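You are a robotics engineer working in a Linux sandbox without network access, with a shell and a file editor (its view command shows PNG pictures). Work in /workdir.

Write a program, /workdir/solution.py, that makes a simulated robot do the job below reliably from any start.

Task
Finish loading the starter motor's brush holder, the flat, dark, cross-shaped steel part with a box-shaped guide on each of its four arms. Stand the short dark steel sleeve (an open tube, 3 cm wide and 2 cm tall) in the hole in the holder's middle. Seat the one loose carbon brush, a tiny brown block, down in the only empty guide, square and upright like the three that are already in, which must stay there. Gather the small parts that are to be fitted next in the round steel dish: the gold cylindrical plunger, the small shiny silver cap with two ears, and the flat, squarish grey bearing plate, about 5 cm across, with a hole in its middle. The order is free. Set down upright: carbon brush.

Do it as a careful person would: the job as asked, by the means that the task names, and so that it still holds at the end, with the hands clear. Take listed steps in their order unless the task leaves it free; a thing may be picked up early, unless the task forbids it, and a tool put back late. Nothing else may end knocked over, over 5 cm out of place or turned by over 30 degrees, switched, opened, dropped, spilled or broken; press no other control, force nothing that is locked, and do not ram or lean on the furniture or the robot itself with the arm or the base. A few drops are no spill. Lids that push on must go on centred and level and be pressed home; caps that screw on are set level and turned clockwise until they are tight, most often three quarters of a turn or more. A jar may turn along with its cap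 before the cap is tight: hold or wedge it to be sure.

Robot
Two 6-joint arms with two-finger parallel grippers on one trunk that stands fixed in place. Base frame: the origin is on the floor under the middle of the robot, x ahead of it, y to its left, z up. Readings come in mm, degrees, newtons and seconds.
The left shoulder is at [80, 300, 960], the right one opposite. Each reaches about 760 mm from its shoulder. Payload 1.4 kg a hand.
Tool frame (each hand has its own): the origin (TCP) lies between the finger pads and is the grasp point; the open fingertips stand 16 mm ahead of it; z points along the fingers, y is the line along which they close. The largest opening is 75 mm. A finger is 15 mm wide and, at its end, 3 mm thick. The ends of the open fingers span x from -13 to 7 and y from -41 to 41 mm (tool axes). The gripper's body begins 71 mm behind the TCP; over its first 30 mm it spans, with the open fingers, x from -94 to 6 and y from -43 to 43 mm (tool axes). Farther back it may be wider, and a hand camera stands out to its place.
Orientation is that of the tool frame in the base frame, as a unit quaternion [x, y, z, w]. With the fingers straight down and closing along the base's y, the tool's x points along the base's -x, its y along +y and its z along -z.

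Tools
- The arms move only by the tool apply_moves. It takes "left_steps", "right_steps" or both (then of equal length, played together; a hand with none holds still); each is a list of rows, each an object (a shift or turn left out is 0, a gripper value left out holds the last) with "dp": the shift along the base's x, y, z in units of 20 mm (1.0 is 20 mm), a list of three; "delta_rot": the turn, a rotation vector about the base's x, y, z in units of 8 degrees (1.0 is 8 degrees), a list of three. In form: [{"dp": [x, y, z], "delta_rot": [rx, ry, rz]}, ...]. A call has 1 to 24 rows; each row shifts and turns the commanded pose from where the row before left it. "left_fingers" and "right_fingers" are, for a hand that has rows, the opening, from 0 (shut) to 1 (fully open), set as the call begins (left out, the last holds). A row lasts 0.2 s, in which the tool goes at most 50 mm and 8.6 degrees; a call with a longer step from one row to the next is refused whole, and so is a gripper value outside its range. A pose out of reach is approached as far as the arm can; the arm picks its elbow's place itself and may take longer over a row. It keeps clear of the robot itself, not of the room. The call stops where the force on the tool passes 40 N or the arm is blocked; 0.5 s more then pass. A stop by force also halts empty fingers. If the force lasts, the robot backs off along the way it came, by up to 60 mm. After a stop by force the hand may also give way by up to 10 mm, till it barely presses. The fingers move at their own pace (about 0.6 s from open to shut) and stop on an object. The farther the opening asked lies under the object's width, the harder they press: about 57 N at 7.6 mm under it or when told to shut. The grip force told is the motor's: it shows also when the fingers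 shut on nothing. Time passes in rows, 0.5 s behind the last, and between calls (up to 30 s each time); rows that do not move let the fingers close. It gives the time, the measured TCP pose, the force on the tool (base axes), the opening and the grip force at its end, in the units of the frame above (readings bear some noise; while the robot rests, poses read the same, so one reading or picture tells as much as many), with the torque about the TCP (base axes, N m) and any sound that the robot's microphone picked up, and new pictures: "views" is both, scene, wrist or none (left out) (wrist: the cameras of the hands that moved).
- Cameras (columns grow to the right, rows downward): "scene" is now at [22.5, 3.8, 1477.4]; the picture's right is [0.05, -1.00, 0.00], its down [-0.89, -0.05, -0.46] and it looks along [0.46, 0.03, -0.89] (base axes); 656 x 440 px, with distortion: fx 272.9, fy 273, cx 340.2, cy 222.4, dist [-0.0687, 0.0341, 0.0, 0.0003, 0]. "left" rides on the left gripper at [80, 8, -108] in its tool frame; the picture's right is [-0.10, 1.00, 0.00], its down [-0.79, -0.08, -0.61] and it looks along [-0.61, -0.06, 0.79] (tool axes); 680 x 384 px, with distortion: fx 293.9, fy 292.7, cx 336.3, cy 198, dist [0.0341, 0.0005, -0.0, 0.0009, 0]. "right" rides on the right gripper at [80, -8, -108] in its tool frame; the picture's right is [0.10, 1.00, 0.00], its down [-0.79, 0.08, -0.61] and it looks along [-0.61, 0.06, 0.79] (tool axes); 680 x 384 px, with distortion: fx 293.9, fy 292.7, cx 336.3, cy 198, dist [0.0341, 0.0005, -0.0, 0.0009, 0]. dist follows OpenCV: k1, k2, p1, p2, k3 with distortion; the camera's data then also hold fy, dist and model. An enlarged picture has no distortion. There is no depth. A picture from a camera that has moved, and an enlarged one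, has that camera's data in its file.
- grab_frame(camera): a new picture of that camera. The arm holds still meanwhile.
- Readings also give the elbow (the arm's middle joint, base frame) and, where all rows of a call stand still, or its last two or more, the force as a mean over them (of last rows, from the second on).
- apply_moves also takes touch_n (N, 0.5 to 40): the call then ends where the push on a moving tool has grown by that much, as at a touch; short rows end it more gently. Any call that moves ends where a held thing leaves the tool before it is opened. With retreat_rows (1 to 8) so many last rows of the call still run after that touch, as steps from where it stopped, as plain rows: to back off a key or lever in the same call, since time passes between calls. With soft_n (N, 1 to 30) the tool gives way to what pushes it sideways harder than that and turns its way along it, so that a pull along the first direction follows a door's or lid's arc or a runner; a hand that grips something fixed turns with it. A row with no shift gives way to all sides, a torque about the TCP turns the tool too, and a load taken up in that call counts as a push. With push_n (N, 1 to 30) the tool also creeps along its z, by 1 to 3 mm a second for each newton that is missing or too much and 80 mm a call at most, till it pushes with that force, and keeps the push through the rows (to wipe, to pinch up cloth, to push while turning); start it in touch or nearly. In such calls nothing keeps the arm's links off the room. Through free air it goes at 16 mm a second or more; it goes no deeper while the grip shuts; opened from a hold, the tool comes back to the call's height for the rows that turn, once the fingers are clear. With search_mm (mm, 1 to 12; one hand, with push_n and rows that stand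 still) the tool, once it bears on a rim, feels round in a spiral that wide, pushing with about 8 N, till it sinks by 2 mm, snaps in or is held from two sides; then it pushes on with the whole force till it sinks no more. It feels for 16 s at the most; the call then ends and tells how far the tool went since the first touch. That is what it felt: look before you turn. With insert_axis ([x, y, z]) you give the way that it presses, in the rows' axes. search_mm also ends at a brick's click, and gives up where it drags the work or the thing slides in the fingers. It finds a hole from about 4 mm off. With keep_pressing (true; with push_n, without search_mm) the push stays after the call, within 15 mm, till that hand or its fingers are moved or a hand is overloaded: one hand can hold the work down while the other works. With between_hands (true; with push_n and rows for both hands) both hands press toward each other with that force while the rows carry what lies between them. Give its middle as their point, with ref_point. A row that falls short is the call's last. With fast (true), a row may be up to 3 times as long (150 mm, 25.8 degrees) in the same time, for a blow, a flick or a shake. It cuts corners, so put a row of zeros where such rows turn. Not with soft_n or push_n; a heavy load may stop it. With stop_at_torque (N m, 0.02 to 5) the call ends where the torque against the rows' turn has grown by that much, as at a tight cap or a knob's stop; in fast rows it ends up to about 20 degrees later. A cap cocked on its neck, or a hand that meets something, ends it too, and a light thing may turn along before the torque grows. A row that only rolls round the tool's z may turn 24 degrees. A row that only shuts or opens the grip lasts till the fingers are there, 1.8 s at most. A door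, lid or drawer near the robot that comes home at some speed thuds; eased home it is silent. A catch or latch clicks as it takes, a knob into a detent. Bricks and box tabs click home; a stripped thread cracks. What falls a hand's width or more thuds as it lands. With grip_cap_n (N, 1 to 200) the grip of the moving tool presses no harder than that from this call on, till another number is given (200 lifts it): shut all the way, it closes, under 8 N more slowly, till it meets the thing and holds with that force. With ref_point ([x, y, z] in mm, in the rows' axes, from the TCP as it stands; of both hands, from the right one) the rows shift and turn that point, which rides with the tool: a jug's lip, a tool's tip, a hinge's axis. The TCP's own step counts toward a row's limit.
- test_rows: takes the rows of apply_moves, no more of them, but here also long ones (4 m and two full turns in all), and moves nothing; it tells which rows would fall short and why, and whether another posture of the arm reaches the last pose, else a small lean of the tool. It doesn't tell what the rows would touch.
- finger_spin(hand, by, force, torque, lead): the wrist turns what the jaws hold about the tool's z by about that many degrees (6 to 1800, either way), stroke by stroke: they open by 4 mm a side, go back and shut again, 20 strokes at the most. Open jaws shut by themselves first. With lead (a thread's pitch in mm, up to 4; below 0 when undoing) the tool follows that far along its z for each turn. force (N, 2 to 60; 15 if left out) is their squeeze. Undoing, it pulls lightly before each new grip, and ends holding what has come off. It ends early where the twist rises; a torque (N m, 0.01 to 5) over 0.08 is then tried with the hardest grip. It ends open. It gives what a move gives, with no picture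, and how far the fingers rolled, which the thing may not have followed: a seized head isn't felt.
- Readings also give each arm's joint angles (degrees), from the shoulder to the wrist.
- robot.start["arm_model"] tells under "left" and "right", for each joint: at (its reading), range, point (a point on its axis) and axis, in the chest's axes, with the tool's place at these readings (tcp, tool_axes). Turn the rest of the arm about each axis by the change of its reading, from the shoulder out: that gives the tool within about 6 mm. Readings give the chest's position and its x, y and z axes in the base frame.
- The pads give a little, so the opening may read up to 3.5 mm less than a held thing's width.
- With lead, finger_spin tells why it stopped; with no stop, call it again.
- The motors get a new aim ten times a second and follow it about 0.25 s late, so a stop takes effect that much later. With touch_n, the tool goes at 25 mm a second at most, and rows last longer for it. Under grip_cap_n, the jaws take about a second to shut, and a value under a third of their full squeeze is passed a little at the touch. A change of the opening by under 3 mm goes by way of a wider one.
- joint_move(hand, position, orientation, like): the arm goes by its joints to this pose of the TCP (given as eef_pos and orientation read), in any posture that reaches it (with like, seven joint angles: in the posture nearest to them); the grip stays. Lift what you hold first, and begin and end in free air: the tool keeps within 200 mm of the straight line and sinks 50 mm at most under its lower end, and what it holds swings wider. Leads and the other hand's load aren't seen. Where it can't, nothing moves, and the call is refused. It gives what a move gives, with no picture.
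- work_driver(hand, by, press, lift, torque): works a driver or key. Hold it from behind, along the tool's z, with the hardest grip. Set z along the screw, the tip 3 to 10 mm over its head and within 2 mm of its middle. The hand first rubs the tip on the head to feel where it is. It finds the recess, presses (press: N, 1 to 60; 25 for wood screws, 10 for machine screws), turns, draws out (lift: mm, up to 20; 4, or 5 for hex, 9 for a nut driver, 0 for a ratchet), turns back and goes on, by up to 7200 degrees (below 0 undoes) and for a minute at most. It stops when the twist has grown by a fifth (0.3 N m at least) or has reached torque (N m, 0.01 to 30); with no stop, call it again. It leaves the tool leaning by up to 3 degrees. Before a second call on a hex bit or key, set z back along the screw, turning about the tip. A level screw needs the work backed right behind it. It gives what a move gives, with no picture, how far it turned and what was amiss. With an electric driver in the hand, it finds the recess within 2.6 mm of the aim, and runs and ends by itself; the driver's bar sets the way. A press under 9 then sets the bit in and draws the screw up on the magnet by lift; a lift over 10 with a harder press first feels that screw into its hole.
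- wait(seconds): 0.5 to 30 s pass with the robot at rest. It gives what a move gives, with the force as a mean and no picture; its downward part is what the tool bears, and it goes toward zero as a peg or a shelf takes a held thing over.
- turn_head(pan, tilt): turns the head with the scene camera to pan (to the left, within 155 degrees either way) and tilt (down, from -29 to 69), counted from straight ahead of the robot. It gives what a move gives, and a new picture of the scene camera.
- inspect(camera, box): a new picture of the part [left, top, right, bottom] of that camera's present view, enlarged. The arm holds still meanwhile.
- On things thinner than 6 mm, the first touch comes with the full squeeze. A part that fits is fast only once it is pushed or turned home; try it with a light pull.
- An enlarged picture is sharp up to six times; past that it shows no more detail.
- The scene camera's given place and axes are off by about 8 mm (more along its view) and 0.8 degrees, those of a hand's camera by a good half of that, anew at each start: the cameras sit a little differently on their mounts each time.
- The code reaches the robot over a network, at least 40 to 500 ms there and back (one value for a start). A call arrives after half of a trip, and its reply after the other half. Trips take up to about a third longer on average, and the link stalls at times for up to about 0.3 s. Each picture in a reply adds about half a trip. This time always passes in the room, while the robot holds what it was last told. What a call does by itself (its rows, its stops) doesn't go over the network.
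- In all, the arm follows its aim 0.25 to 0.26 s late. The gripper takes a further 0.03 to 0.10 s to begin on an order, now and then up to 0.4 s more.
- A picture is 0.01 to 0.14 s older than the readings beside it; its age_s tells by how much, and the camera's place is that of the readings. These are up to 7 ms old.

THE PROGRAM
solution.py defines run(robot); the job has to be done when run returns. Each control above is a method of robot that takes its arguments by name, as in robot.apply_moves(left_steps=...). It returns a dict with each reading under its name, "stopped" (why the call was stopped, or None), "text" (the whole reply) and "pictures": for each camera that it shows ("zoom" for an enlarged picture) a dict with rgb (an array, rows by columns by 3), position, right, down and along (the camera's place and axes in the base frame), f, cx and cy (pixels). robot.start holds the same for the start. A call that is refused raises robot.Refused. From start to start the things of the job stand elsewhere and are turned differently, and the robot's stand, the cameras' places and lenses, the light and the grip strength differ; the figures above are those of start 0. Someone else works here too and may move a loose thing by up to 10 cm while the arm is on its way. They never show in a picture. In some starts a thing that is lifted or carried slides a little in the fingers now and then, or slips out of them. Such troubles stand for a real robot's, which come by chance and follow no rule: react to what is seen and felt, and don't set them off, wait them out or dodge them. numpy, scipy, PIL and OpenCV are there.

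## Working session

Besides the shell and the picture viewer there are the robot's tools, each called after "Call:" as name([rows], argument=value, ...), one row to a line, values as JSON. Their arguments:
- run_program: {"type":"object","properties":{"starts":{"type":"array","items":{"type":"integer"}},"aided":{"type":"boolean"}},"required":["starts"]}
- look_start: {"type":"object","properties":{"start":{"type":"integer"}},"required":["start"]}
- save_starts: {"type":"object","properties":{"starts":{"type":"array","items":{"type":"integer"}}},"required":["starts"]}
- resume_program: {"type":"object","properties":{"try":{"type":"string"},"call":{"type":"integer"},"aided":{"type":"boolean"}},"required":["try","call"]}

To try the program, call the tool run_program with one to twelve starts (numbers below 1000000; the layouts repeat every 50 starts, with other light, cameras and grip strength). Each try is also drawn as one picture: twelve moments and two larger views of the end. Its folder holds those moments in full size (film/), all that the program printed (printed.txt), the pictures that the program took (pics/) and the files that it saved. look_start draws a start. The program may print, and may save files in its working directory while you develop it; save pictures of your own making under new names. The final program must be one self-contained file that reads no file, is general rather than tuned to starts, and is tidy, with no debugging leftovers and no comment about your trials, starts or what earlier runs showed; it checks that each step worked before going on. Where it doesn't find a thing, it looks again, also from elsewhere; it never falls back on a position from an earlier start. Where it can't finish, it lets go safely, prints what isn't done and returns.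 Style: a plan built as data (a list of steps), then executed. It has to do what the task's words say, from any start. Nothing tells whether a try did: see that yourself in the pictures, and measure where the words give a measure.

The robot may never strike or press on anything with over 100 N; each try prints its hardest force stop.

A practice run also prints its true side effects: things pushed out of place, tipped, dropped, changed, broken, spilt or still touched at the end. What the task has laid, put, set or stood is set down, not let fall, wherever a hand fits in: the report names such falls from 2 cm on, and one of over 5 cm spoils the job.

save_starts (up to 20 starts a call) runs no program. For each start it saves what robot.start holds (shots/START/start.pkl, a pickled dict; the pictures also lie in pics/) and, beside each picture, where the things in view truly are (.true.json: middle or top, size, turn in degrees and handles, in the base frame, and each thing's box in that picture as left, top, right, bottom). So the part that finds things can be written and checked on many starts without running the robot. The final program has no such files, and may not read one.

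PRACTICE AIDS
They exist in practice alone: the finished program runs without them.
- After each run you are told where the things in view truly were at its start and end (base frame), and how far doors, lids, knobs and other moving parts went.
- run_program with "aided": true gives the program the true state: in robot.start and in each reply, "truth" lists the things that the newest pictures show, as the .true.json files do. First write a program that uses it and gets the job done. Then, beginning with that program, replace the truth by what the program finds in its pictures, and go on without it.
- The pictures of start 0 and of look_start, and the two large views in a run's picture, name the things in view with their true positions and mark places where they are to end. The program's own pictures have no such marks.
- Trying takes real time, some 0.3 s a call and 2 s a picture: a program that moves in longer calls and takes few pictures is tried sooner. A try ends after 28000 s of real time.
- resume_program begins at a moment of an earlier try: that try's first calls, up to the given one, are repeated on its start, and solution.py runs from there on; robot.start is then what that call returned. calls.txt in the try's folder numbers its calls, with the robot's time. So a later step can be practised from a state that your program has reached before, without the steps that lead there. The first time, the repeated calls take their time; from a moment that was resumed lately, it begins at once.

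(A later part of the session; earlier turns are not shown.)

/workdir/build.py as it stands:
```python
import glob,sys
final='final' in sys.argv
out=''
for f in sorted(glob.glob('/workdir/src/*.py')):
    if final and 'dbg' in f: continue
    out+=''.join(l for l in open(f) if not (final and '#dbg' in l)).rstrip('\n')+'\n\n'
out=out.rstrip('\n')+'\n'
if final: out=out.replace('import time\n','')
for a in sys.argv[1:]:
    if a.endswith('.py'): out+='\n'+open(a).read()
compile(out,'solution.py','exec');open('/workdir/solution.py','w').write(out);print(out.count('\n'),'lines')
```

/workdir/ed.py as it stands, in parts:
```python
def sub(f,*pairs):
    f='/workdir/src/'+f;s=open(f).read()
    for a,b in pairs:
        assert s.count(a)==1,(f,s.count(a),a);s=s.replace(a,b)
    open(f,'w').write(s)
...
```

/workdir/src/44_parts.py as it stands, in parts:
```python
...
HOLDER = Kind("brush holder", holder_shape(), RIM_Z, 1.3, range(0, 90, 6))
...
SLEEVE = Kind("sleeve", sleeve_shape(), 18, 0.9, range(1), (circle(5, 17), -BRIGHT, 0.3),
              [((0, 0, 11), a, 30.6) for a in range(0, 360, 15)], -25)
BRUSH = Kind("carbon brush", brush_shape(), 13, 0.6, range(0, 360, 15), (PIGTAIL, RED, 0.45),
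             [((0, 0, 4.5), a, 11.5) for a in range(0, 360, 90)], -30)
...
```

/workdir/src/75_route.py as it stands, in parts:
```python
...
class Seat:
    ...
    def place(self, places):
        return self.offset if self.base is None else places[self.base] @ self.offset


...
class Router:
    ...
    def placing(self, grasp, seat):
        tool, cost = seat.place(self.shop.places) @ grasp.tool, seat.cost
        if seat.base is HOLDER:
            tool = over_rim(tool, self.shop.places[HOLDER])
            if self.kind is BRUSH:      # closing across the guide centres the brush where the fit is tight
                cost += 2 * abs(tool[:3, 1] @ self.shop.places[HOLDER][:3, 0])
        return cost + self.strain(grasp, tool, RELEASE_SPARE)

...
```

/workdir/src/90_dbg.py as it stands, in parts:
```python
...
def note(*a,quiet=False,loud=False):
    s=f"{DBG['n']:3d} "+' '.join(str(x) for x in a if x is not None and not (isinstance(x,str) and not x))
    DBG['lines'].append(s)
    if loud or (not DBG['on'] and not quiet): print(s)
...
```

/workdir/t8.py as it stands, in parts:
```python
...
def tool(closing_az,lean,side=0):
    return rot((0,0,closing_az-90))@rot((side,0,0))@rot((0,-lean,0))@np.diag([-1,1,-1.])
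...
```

```bash
cd /workdir && cat src/80_skill.py src/85_plan.py src/90_dbg.py; cat dev.py fake.py ed.py
```

```text
# ---------------------------------------------------------------- picking up and setting down

GRIP_N = 20


class Carry:
    """One hand taking one thing from where it is to a seat."""

    def __init__(self, shop, kind):
        self.shop, self.kind = shop, kind
        self.grasp = self.arm = self.seat = self.hold = None

    def reach_for(self, seats):
        """Brings a hand above the thing, and settles grasp and seat by what its camera sees there."""
        shop, kind = self.shop, self.kind
        looked = False
        for _ in range(5):
            self.grasp, self.seat = Router(shop, kind).route(seats(shop, kind))
            self.arm = arm = self.grasp.arm
            hover = shifted(shop.places[kind] @ self.grasp.tool, (kind.height + 14) * UP)
            if looked and np.all(np.abs(gap(hover, arm.pose)) < 12):
                return
            shop.park(but=arm)
            if not arm.calibrated:
                shop.calibrate(arm)
            arm.set_fingers(self.grasp.width + PICK_SPARE)
            shop.move_empty(arm, hover, 14)
            arm.land(shifted(hover, max(arm.pose[2, 3] - hover[2, 3] - 30, 0) * UP))
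            shop.take_bearings(arm)
            looked = shop.sight(arm, kind, 14)
            if not looked:
                shop.find(kind)
        raise Setback(f"the {kind.name} is not where it seemed to be")

    def take(self):
        """Comes down round the thing and grips it."""
        shop, kind, arm = self.shop, self.kind, self.arm
        goal = shop.places[kind] @ self.grasp.tool
        press = 2.0 * (kind is PLATE)
        arm.land(shifted(goal, (kind.height + 4) * UP))
        for _ in range(4):
            arm.land(shifted(goal, -press * UP), 0 if press else 0.5)
            miss = gap(arm.pose, goal)
            note("  take miss", miss)  #dbg
            if np.hypot(*miss[:2]) < 2.0 and abs(miss[2]) < (0.8 if kind is BRUSH else 1.5):
                break
        arm.set_fingers(self.grasp.width + 1.5, GRIP_N)
        arm.set_fingers(self.grasp.width - 5, GRIP_N)
        self.hold = self.squared(inv(arm.pose) @ shop.places[kind])
        note("  width", arm.width, self.grasp.width)  #dbg
        self.check_grip()
        arm.go(arm.upward(22))
        self.look_at_load()

    def squared(self, hold):
        """The thing's pose in the hand, once the pads have centred it and turned it flat against them."""
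        planned = inv(self.grasp.tool)
        step = gap(hold, planned)
        return nudged(planned, step * (1, 0, 1, 0, 1, 0))

    def check_grip(self):
        if not -3 < self.arm.width - self.grasp.width < 2:
            raise Setback(f"the {self.kind.name} is not properly between the fingers")

    def look_at_load(self):
        """Finds how the thing now sits in the fingers."""
        kind, arm = self.kind, self.arm
        self.check_grip()
        view = arm.close_up(kind.middle(arm.pose @ self.hold), 2 * kind.radius + 14)
        T, others = arm.pose @ self.hold, [arm.fingers()]
        along = unit(np.cross(arm.pose[:3, 1], UP))
        axes = np.array([along, np.cross(UP, along), UP]).T
        fit = max((fit_shape(view, kind.shape, shifted(T, offset * along), (3, 1, 0.5, 0.4, 1.5, 0.4),
                             kind.grain * np.array([2, 1.4, 1, 0.7, 0.5]), others, T, axes)
                   for offset in (0, -1.5, 1.5, -3, 3)), key=lambda fit: fit.score)
        note("  load", kind.name, round(fit.score, 2), round(fit.shown), gap(inv(arm.pose) @ fit.T, self.hold), arm.width, versus(self.shop, kind, fit.T))  #dbg
        show(view, "held " + kind.name, (kind.shape, fit.T, others))  #dbg
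        if fit.score > 0.25:
            self.hold = inv(arm.pose) @ fit.T
        self.shop.places[kind] = arm.pose @ self.hold

    def goal(self, lift=0.0):
        """The tool's pose at which it lets go, or at which the thing is lift mm above its base's top."""
        T = self.seat.place(self.shop.places)
        tool = T @ inv(self.hold)
        if lift:
            base = self.seat.base
            top = BENCH_Z if base is None else self.shop.places[base][2, 3] + base.height
            return shifted(tool, (top + lift - T[2, 3]) * UP)
        return over_rim(tool, self.shop.places[HOLDER]) if self.seat.base is HOLDER else shifted(tool, -1.5 * UP)

    def look_at_seat(self, reach):
        shop, arm, base = self.shop, self.arm, self.seat.base
        shop.places[self.kind] = arm.pose @ self.hold
        shop.take_bearings(arm)
        if base is not None and not shop.sight(arm, base, reach, [self.kind]):
            raise Setback(f"the {base.name} is not where it was")
        self.look_at_load()

    def bring(self):
        """Carries the thing to its seat and lowers it there."""
        shop, kind, arm = self.shop, self.kind, self.arm
        points = np.vstack([hand_points(arm.width), apply(self.hold, kind.bulk)])
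        arm.travel(self.goal(14), shop.terrain(14, without=kind), points, 12)
        arm.land(self.goal(14))
        self.look_at_seat(14)
        if self.seat.base is not HOLDER:
            arm.land(self.goal(), 0)
            note("  put miss", gap(arm.pose, self.goal()))  #dbg
            return
        for _ in range(4):
            arm.land(self.goal(6))
            self.look_at_seat(4)
            for tries in range(2, 6):
                arm.land(self.goal(6), 1 / tries)
                miss = gap(arm.pose, self.goal(6))
                note("  hover miss", miss)  #dbg
                if np.hypot(*miss[:2]) < 0.7:
                    break
            arm.land(self.goal(), 0)
            miss = gap(arm.pose, self.goal())
            note("  insert miss", miss)  #dbg
            self.look_at_seat(4)
            miss = gap(arm.pose, self.goal())
            note("  seen miss", miss)  #dbg
            if np.hypot(*miss[:2]) < 1.5 and miss[2] < 1.2:
                return
        raise Setback(f"the {kind.name} doesn't go in")

    def let_go(self):
        """Opens the fingers, draws the hand up, and looks at what it left."""
        shop, kind, arm = self.shop, self.kind, self.arm
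        arm.set_fingers(self.grasp.width + RELEASE_SPARE, GRIP_N)
        T = arm.pose @ self.hold
        shop.places[kind] = pose([*T[:2, 3], self.seat.place(shop.places)[2, 3]], rot((0, 0, heading(T[:3, 0]))))
        self.hold = None
        arm.go(arm.upward(30))
        base = self.seat.base
        return shop.sight(arm, kind, 6, [base] if base else [], (0, -7, 7))

# ---------------------------------------------------------------- the job

def guide_seats(shop, kind):
    return [Seat(HOLDER, pose((GUIDE_RADIUS, 0, GUIDE_FLOOR_Z)) @ spin(a)) for a in (0, 180)]


def bore_seats(shop, kind):
    return [Seat(HOLDER, spin(a)) for a in range(0, 360, 15)]


def dish_seats(slot):
    """Free places on the dish's floor, as near to the slot as may be."""
    def seats(shop, kind):
        terrain, found = shop.terrain(3, without=kind), []
        spots = sorted((p for p in product(range(-32, 33, 4), repeat=2) if np.hypot(*p) < 34), key=lambda p: apart(p, slot))
        body = np.vstack([kind.bulk * share for share in (0.3, 0.6, 1.0)])
        for yaw in range(0, 360, 20):
            for spot in spots:
                seat = Seat(DISH, pose((*spot, DISH_FLOOR_Z)) @ spin(yaw), apart(spot, slot) / 20)
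                if terrain.clearance(apply(seat.place(shop.places), body)) > -3:
                    found.append(seat)
                    break
        return found
    return seats


@dataclass
class Step:
    words: str
    kind: Kind
    base: Kind
    seats: callable


PLAN = (
    Step("lay the bearing plate in the dish", PLATE, DISH, dish_seats((-22, -17))),
    Step("lay the cap in the dish", CAP, DISH, dish_seats((30, -14))),
    Step("lay the plunger in the dish", PLUNGER, DISH, dish_seats((0, 31))),
    Step("seat the carbon brush in the empty guide", BRUSH, HOLDER, guide_seats),
    Step("stand the sleeve in the holder's middle", SLEEVE, HOLDER, bore_seats),
)


def run(robot):
    robot = Recorder(robot)  #dbg
    shop = Workshop(robot)
    shop.survey()
    for step in PLAN:
        checkpoint(shop)  #dbg
        for _ in range(3):
            carry = Carry(shop, step.kind)
            try:
                carry.reach_for(step.seats)
                carry.take()
                carry.bring()
                seen = carry.let_go()
                if carry.seat.base is step.base:
                    note("DONE", step.words, seen, loud=True)  #dbg
                    break
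            except Setback as trouble:
                note("SETBACK", step.words, trouble, loud=True)  #dbg
                if carry.arm:
                    carry.arm.set_fingers(carry.grasp.width + PICK_SPARE)
                    carry.arm.go(carry.arm.upward(30))
                shop.find(step.kind)
                shop.find(step.base)
    shop.park()

import pickle, os, traceback
np.set_printoptions(precision=2,suppress=True,linewidth=250,floatmode='fixed',sign=' ')
DBG=dict(n=0,truth={},log=[],lines=[],t0=time.time(),pics=0,on=False)
TRUE_NAME=dict(zip(KINDS,['brush holder','steel parts dish','solenoid plunger','bearing plate','shaft cap','keeper sleeve','worn carbon brush']))
def note(*a,quiet=False,loud=False):
    s=f"{DBG['n']:3d} "+' '.join(str(x) for x in a if x is not None and not (isinstance(x,str) and not x))
    DBG['lines'].append(s)
    if loud or (not DBG['on'] and not quiet): print(s)
def show(view,tag,*items):
    if not DBG['on']: return
    im=cv2.resize(cv2.convertScaleAbs(view.rgb[...,::-1],alpha=1.3),None,fx=1.5,fy=1.5,interpolation=cv2.INTER_CUBIC)
    for it,col in zip(items,[(0,255,0),(0,255,255),(255,255,0),(255,0,255)]*3):
        P=it[0].seen(it[1],view.eye,it[2] if len(it)>2 else ())[0]
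        for u,v in (view.project(P)+.5)*1.5-.5 if len(P) else ():
            if abs(u)<1e4 and abs(v)<1e4: cv2.circle(im,(int(u*16),int(v*16)),14,col,-1,cv2.LINE_AA,4)
    cv2.putText(im,f"{DBG['n']} {tag}",(5,25),0,.9,(255,255,0),2)
    cv2.imwrite(f"o{DBG['n']:03d}_{tag.replace(' ','_')}.jpg",im)
def versus(shop,kind,T):
    t=DBG['truth'].get(TRUE_NAME[kind])
    if not t or 'centre' not in t: return ''
    return f"| true-est {np.r_[np.array(t['centre'][:2])-T[:2,3],t['foot_top_z'][0]-T[2,3],wrap(t.get('yaw',0)-heading(T[:3,0]))]}"
class Recorder:
    def __init__(self,robot):
        self.r=robot;self.start=robot.start;self.Refused=robot.Refused;self.keep('start',{},robot.start)
    def keep(self,name,kw,r):
        for t in r.get('truth') or []: DBG['truth'][t['name']]=t
        r=dict(r)
        if r.get('pictures'):
            DBG['pics']+=1
            r['pictures']={k:dict(p,rgb=cv2.imencode('.png',np.ascontiguousarray(p['rgb']))[1]) for k,p in r['pictures'].items()}
        DBG['log'].append((name,kw,r))
    def __getattr__(self,name):
        def call(**kw):
            r=getattr(self.r,name)(**kw);DBG['n']+=1;self.keep(name,kw,r);return r
        return call
_run=run
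def run(robot):
    DBG.update(on=True,n=0,log=[],lines=[],truth={},t0=time.time(),pics=0)
    try: _run(robot)
    except Exception: note('CRASH',traceback.format_exc()[-900:],loud=True)
    finally:
        note('calls',DBG['n'],'pics',DBG['pics'],'wall',round(time.time()-DBG['t0']),'cpu',round(time.process_time()),loud=True)
        open('notes.txt','w').write('\n'.join(DBG['lines'])+'\n');pickle.dump(DBG['log'],open('log.pkl','wb'))
def checkpoint(shop):
    if not DBG['on']: return
    arms=[dict(error=a.chain.error,doubt=a.chain.doubt,last=a.chain.last_fixed,q=a.q,aim=a.aim,mount=a.mount,width=a.width,calibrated=a.calibrated) for a in shop.arms]
    pickle.dump(dict(arms=arms,places={k.name:T for k,T in shop.places.items()},map=(shop.map.image,shop.map.cover),head=(shop.head_pose,shop.head_error,shop.clear_to)),open(f"cp{DBG['n']}.pkl",'wb'))
def restore(robot,run,n):
    d=f'/workdir/runs/{run}';c=pickle.load(open(f'{d}/cp{n}.pkl','rb'));S=pickle.load(open(d+'/log.pkl','rb'))[0][2]
    for p in S['pictures'].values():p['rgb']=cv2.imdecode(p['rgb'],1)
    robot=Recorder(robot);robot.start=S;robot.keep('start',{},S);DBG['log']=DBG['log'][-1:];shop=Workshop(robot);DBG['n']=n
    for a,s in zip(shop.arms,c['arms']):
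        a.chain.error,a.chain.doubt,a.chain.last_fixed,a.q,a.aim,a.mount,a.width,a.calibrated=s.values()
    shop.places={k:c['places'][k.name] for k in KINDS if k.name in c['places']}
    shop.map=BenchMap([]);shop.map.image,shop.map.cover=c['map'];shop.head_pose,shop.head_error,shop.clear_to=c['head']
    return shop
import glob,pickle,os
for _f in sorted(glob.glob('/workdir/src/*.py')): exec(compile(open(_f).read(),_f,'exec'))
from mont import mont
np.set_printoptions(precision=2,suppress=True,linewidth=200,floatmode='fixed',sign=' ')
def draw(view,items,z=2,crop=None,gain=1.4):
    im=cv2.resize(cv2.convertScaleAbs(view.rgb[...,::-1],alpha=gain),None,fx=z,fy=z,interpolation=cv2.INTER_CUBIC);allp=[]
    for it,col in zip(items,[(0,255,0),(0,255,255),(255,255,0),(255,0,255),(0,0,255),(255,128,0)]*3):
        P=it[0].seen(it[1],view.eye,it[2] if len(it)>2 else ())[0]
        if not len(P):continue
        uv=(view.project(P)+.5)*z-.5;allp.append(uv)
        for u,v in uv:
            if abs(u)<1e4 and abs(v)<1e4: cv2.circle(im,(int(u*16),int(v*16)),12,col,-1,cv2.LINE_AA,4)
    if crop:
        c=np.vstack(allp);c=(c.min(0)+c.max(0))/2
        im=cv2.getRectSubPix(im,crop,(float(c[0]),float(c[1])))
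    return im
def load(run):
    d=sorted(glob.glob(f'/workdir/runs/{run}*'))[0];L=pickle.load(open(d+'/log.pkl','rb'))
    for n,kw,r in L:
        for p in (r.get('pictures') or {}).values():p['rgb']=cv2.imdecode(p['rgb'],1)
    return L
# offline dry run: ideal arm, true places, no pictures -> tests planner and motion code
from dev import *
import json,sys
class Fake:
    class Refused(Exception):pass
    def __init__(s,S):
        s.start=S;s.T={h:pose(S[h+'_eef_pos'],Rotation.from_quat(S[h+'_orientation']).as_matrix()) for h in('left','right')};s.w={h:75 for h in s.T};s.rows=0;s.calls=0;s.held=0
        s.C={h:Chain(S,h) for h in s.T};s.min3=99
    def apply_moves(s,**kw):
        h='left' if 'left_steps' in kw else 'right';assert 1<=len(kw[h+'_steps'])<=24;s.calls+=1
        for r in kw[h+'_steps']:
            st=np.r_[np.array(r['dp'])*20,np.array(r['delta_rot'])*8];assert np.linalg.norm(st[:3])<=50 and np.linalg.norm(st[3:])<=8.6
            s.T[h]=nudged(s.T[h],st);s.rows+=1;q=s.C[h].inverse(s.T[h]);s.min3=min(s.min3,q[2])
        if h+'_fingers' in kw:s.w[h]=kw[h+'_fingers']*75 or s.held
        return {h+'_eef_pos':s.T[h][:3,3],h+'_orientation':Rotation.from_matrix(s.T[h][:3,:3]).as_quat(),h+'_gripper_width':s.w[h],'stopped':None}
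def truth(n):
    tr={}
    for f in glob.glob(f'shots/{n}/pics/*.true.json'):
        J=json.load(open(f));J=J if isinstance(J,list) else J.get('things',J)
        for x in J:tr[x['name']]=x
    return tr
if __name__=='__main__':
  Arm.PLAY=Arm.PLAY*0
  Workshop.take_bearings=lambda *a:None;Workshop.sight=lambda *a:True;Carry.look_at_load=lambda s:None;Workshop.calibrate=lambda *a:None
  lines=[];globals()['note']=None
  import dev
  dev.note=lambda *a,**k:lines.append(a) if a[0]=='route' else None
  for n in map(int,sys.argv[1:]):
    S=pickle.load(open(f'shots/{n}/start.pkl','rb'));tr=truth(n)
    if any(TRUE_NAME[k] not in tr for k in KINDS):print(n,'not all shown');continue
    R=Fake(S);shop=Workshop(R);shop.park();t=time.time();out=[]
    for k in KINDS:x=tr[TRUE_NAME[k]];shop.places[k]=on_bench(*x['centre'][:2],x.get('yaw',0))
    p=shop.places[DISH][:3,3];shop.places[DISH]=on_bench(*p[:2],heading(min((p-a.chain.points[0] for a in shop.arms),key=np.linalg.norm)))
    shop.clear_to=max(apply(T,o.bulk)[:,0].max() for o,T in shop.places.items())+25
    for step in PLAN:
        for _ in range(3):
            c=Carry(shop,step.kind)
            try:
                c.reach_for(step.seats);R.held=c.grasp.width;c.take();c.bring();c.let_go();a=lines[-1]
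                out.append(f"{a[1].split()[-1][:5]}:{a[3][0]}{a[5]}/{a[2]:.1f}"+('' if c.seat.base else '>'))
                if c.seat.base:break
            except Setback as e:out.append('!'+str(e));break
    print(n,*out,f'| {R.calls}c {R.rows}r j3>{R.min3:.0f} {time.time()-t:.0f}s')
def sub(f,*pairs):
    f='/workdir/src/'+f;s=open(f).read()
    for a,b in pairs:
        assert s.count(a)==1,(f,s.count(a),a);s=s.replace(a,b)
    open(f,'w').write(s)
def between(f,a,b,new):
    f='/workdir/src/'+f;s=open(f).read();i=s.index(a);j=s.index(b,i+1) if b else len(s)
    open(f,'w').write(s[:i]+new+s[j:])
```

```bash
cd /workdir && cat > /tmp/p.py <<'EOF'
from ed import *
sub('44_parts.py',("[((0, 0, 11), a, 30.6) for a in range(0, 360, 15)], -25)","[((0, 0, 12.8), a, 30.6) for a in range(0, 360, 15)], -25)"))
sub('75_route.py',("""            if self.kind is BRUSH:      # closing across the guide centres the brush where the fit is tight
                cost += 2 * abs(tool[:3, 1] @ self.shop.places[HOLDER][:3, 0])
""","""            along, across = tool[:3, 1] @ self.shop.places[HOLDER][:3, :2]
            # Fingers hold the brush across its guide, where the fit is tight, and the sleeve between the guides.
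            cost += 2 * abs(along) if self.kind is BRUSH else 1.5 * (along ** 2 - across ** 2) ** 2
"""))
sub('80_skill.py',("abs(miss[2]) < (0.8 if kind is BRUSH else 1.5)","abs(miss[2]) < (0.8 if self.seat.base is HOLDER else 1.5)"),
("""            if np.hypot(*miss[:2]) < 1.5 and miss[2] < 1.2:
""","""            rise = (arm.pose @ self.hold)[2, 3] - self.seat.place(shop.places)[2, 3]
            note("  rise", rise)  #dbg
            if np.hypot(*miss[:2]) < 1.6 and (miss[2] < 1.2 if kind is BRUSH else rise < 1.8):
"""))
EOF
python /tmp/p.py 2>&1 || PYTHONPATH=. python /tmp/p.py; python build.py; python fake.py 0 1 2 3 5 6 7 8 9 10 11 12; nproc
```

```text
1511 lines
0 !the bearing plate is not properly between the fingers !the cap is not properly between the fingers !the plunger is not properly between the fingers !the carbon brush is not properly between the fingers !the sleeve is not properly between the fingers | 45c 614r j3>53 2s
1 !the bearing plate is not properly between the fingers !the cap is not properly between the fingers !the plunger is not properly between the fingers !the carbon brush is not properly between the fingers !the sleeve is not properly between the fingers | 47c 648r j3>51 2s
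2 !the bearing plate is not properly between the fingers !the cap is not properly between the fingers !the plunger is not properly between the fingers !the carbon brush is not properly between the fingers !the sleeve is not properly between the fingers | 44c 556r j3>52 1s
3 !the bearing plate is not properly between the fingers !the cap is not properly between the fingers !the plunger is not properly between the fingers !the carbon brush is not properly between the fingers !the sleeve is not properly between the fingers | 48c 640r j3>61 1s
5 !the bearing plate is not properly between the fingers !the cap is not properly between the fingers !the plunger is not properly between the fingers !the carbon brush is not properly between the fingers !the sleeve is not properly between the fingers | 46c 614r j3>77 2s
6 !the bearing plate is not properly between the fingers !the cap is not properly between the fingers !the plunger is not properly between the fingers !the carbon brush is not properly between the fingers !the sleeve is not properly between the fingers | 56c 770r j3>55 3s
7 !the bearing plate is not properly between the fingers !the cap is not properly between the fingers !the plunger is not properly between the fingers !the carbon brush is not properly between the fingers !the sleeve is not properly between the fingers | 47c 634r j3>65 1s
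8 !the bearing plate is not properly between the fingers !the cap is not properly between the fingers !the plunger is not properly between the fingers !the carbon brush is not properly between the fingers !the sleeve is not properly between the fingers | 51c 684r j3>55 4s
9 !the bearing plate is not properly between the fingers !a place is out of reach !the plunger is not properly between the fingers !the carbon brush is not properly between the fingers !the sleeve is not properly between the fingers | 37c 492r j3>31 2s
10 !the bearing plate is not properly between the fingers !the cap is not properly between the fingers !the plunger is not properly between the fingers !the carbon brush is not properly between the fingers !the sleeve is not properly between the fingers | 44c 574r j3>61 2s
11 !the bearing plate is not properly between the fingers !the cap is not properly between the fingers !the plunger is not properly between the fingers !the carbon brush is not properly between the fingers !the sleeve is not properly between the fingers | 41c 542r j3>53 1s
12 !the bearing plate is not properly between the fingers !the cap is not properly between the fingers !the plunger is not properly between the fingers !the carbon brush is not properly between the fingers !the sleeve is not properly between the fingers | 44c 582r j3>54 1s
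2
```

```bash
cd /workdir && sed -i "s/s.w\[h\]=kw\[h+'_fingers'\]\*75 or s.held/s.w[h]=max(kw[h+'_fingers']*75,s.held)/; s/c.let_go();a=lines/c.let_go();R.held=0;a=lines/" fake.py && python fake.py 0 1 2 3 5 6 7 8 9 10 11 12 13 14 15 16 27
```

```text
0 plate:l0/0.2 cap:r46/1.3 plung:l20/0.3 brush:r-20/0.3 sleev:r-30/0.1 | 81c 1043r j3>51 2s
1 plate:l37/0.9 cap:r49/2.5> cap:l37/1.1 plung:l37/0.8 brush:r46/2.3> brush:r-35/1.0 sleev:r30/1.8 | 110c 1383r j3>41 3s
2 plate:l20/0.4 cap:l30/0.8 plung:l20/0.4 brush:r-30/0.3 sleev:r-35/0.5 | 77c 969r j3>41 2s
3 plate:l30/0.7 cap:r42/1.2 plung:r46/1.8> plung:l37/0.8 brush:r0/0.7 sleev:r-30/0.2 | 96c 1237r j3>44 3s
5 plate:l20/0.5 cap:r30/0.6 plung:l30/0.6 brush:r-10/0.3 sleev:r-30/0.1 | 81c 1049r j3>41 2s
6 plate:l20/0.5 cap:l46/1.3 plung:l30/0.6 brush:r-10/0.5 !the sleeve is not where it seemed to be | 83c 1121r j3>47 4s
7 plate:l20/0.5 cap:r49/1.5 plung:l30/0.5 brush:r0/1.0 sleev:r-30/0.2 | 82c 1077r j3>36 2s
8 plate:l30/1.3 cap:r49/2.5> cap:l42/1.2 plung:l10/2.1> plung:l37/1.0 brush:r10/1.9> brush:r-35/0.9 sleev:l46/2.4> sleev:r-35/1.1 | 141c 1795r j3>21 6s
9 plate:l37/2.9 cap:r42/1.1 plung:l37/0.8 brush:r-30/0.1 sleev:r-35/0.8 | 83c 1077r j3>31 3s
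10 plate:l10/0.3 cap:l30/0.7 plung:l20/0.3 brush:r-35/0.2 sleev:r-30/0.2 | 78c 985r j3>52 2s
11 plate:l10/0.4 cap:l30/0.7 plung:l20/0.3 brush:r-30/0.1 sleev:r-30/0.1 | 76c 949r j3>47 2s
12 plate:l0/0.2 cap:l49/1.5 plung:l10/0.2 brush:r0/0.7 sleev:r-20/0.1 | 78c 989r j3>51 2s
13 plate:l20/0.4 cap:l37/0.9 plung:l20/0.4 brush:r-35/0.5 sleev:r-35/1.0 | 77c 981r j3>41 2s
14 plate:l20/0.4 cap:r30/0.9 plung:l20/0.4 brush:r0/0.7 sleev:r-30/0.1 | 81c 1043r j3>34 2s
15 plate:l10/0.2 cap:r37/1.0 plung:l20/0.3 brush:r-35/0.2 sleev:r-30/0.2 | 83c 1083r j3>42 2s
16 plate:l20/0.4 cap:r37/0.9 plung:l20/0.3 brush:r20/1.3 sleev:r-30/0.1 | 80c 1031r j3>47 2s
27 plate:l30/1.1 !no hand gets the cap to its place plung:l30/1.0 brush:r49/2.0> brush:r-35/0.8 sleev:r37/1.9 | 80c 1044r j3>35 2s
```

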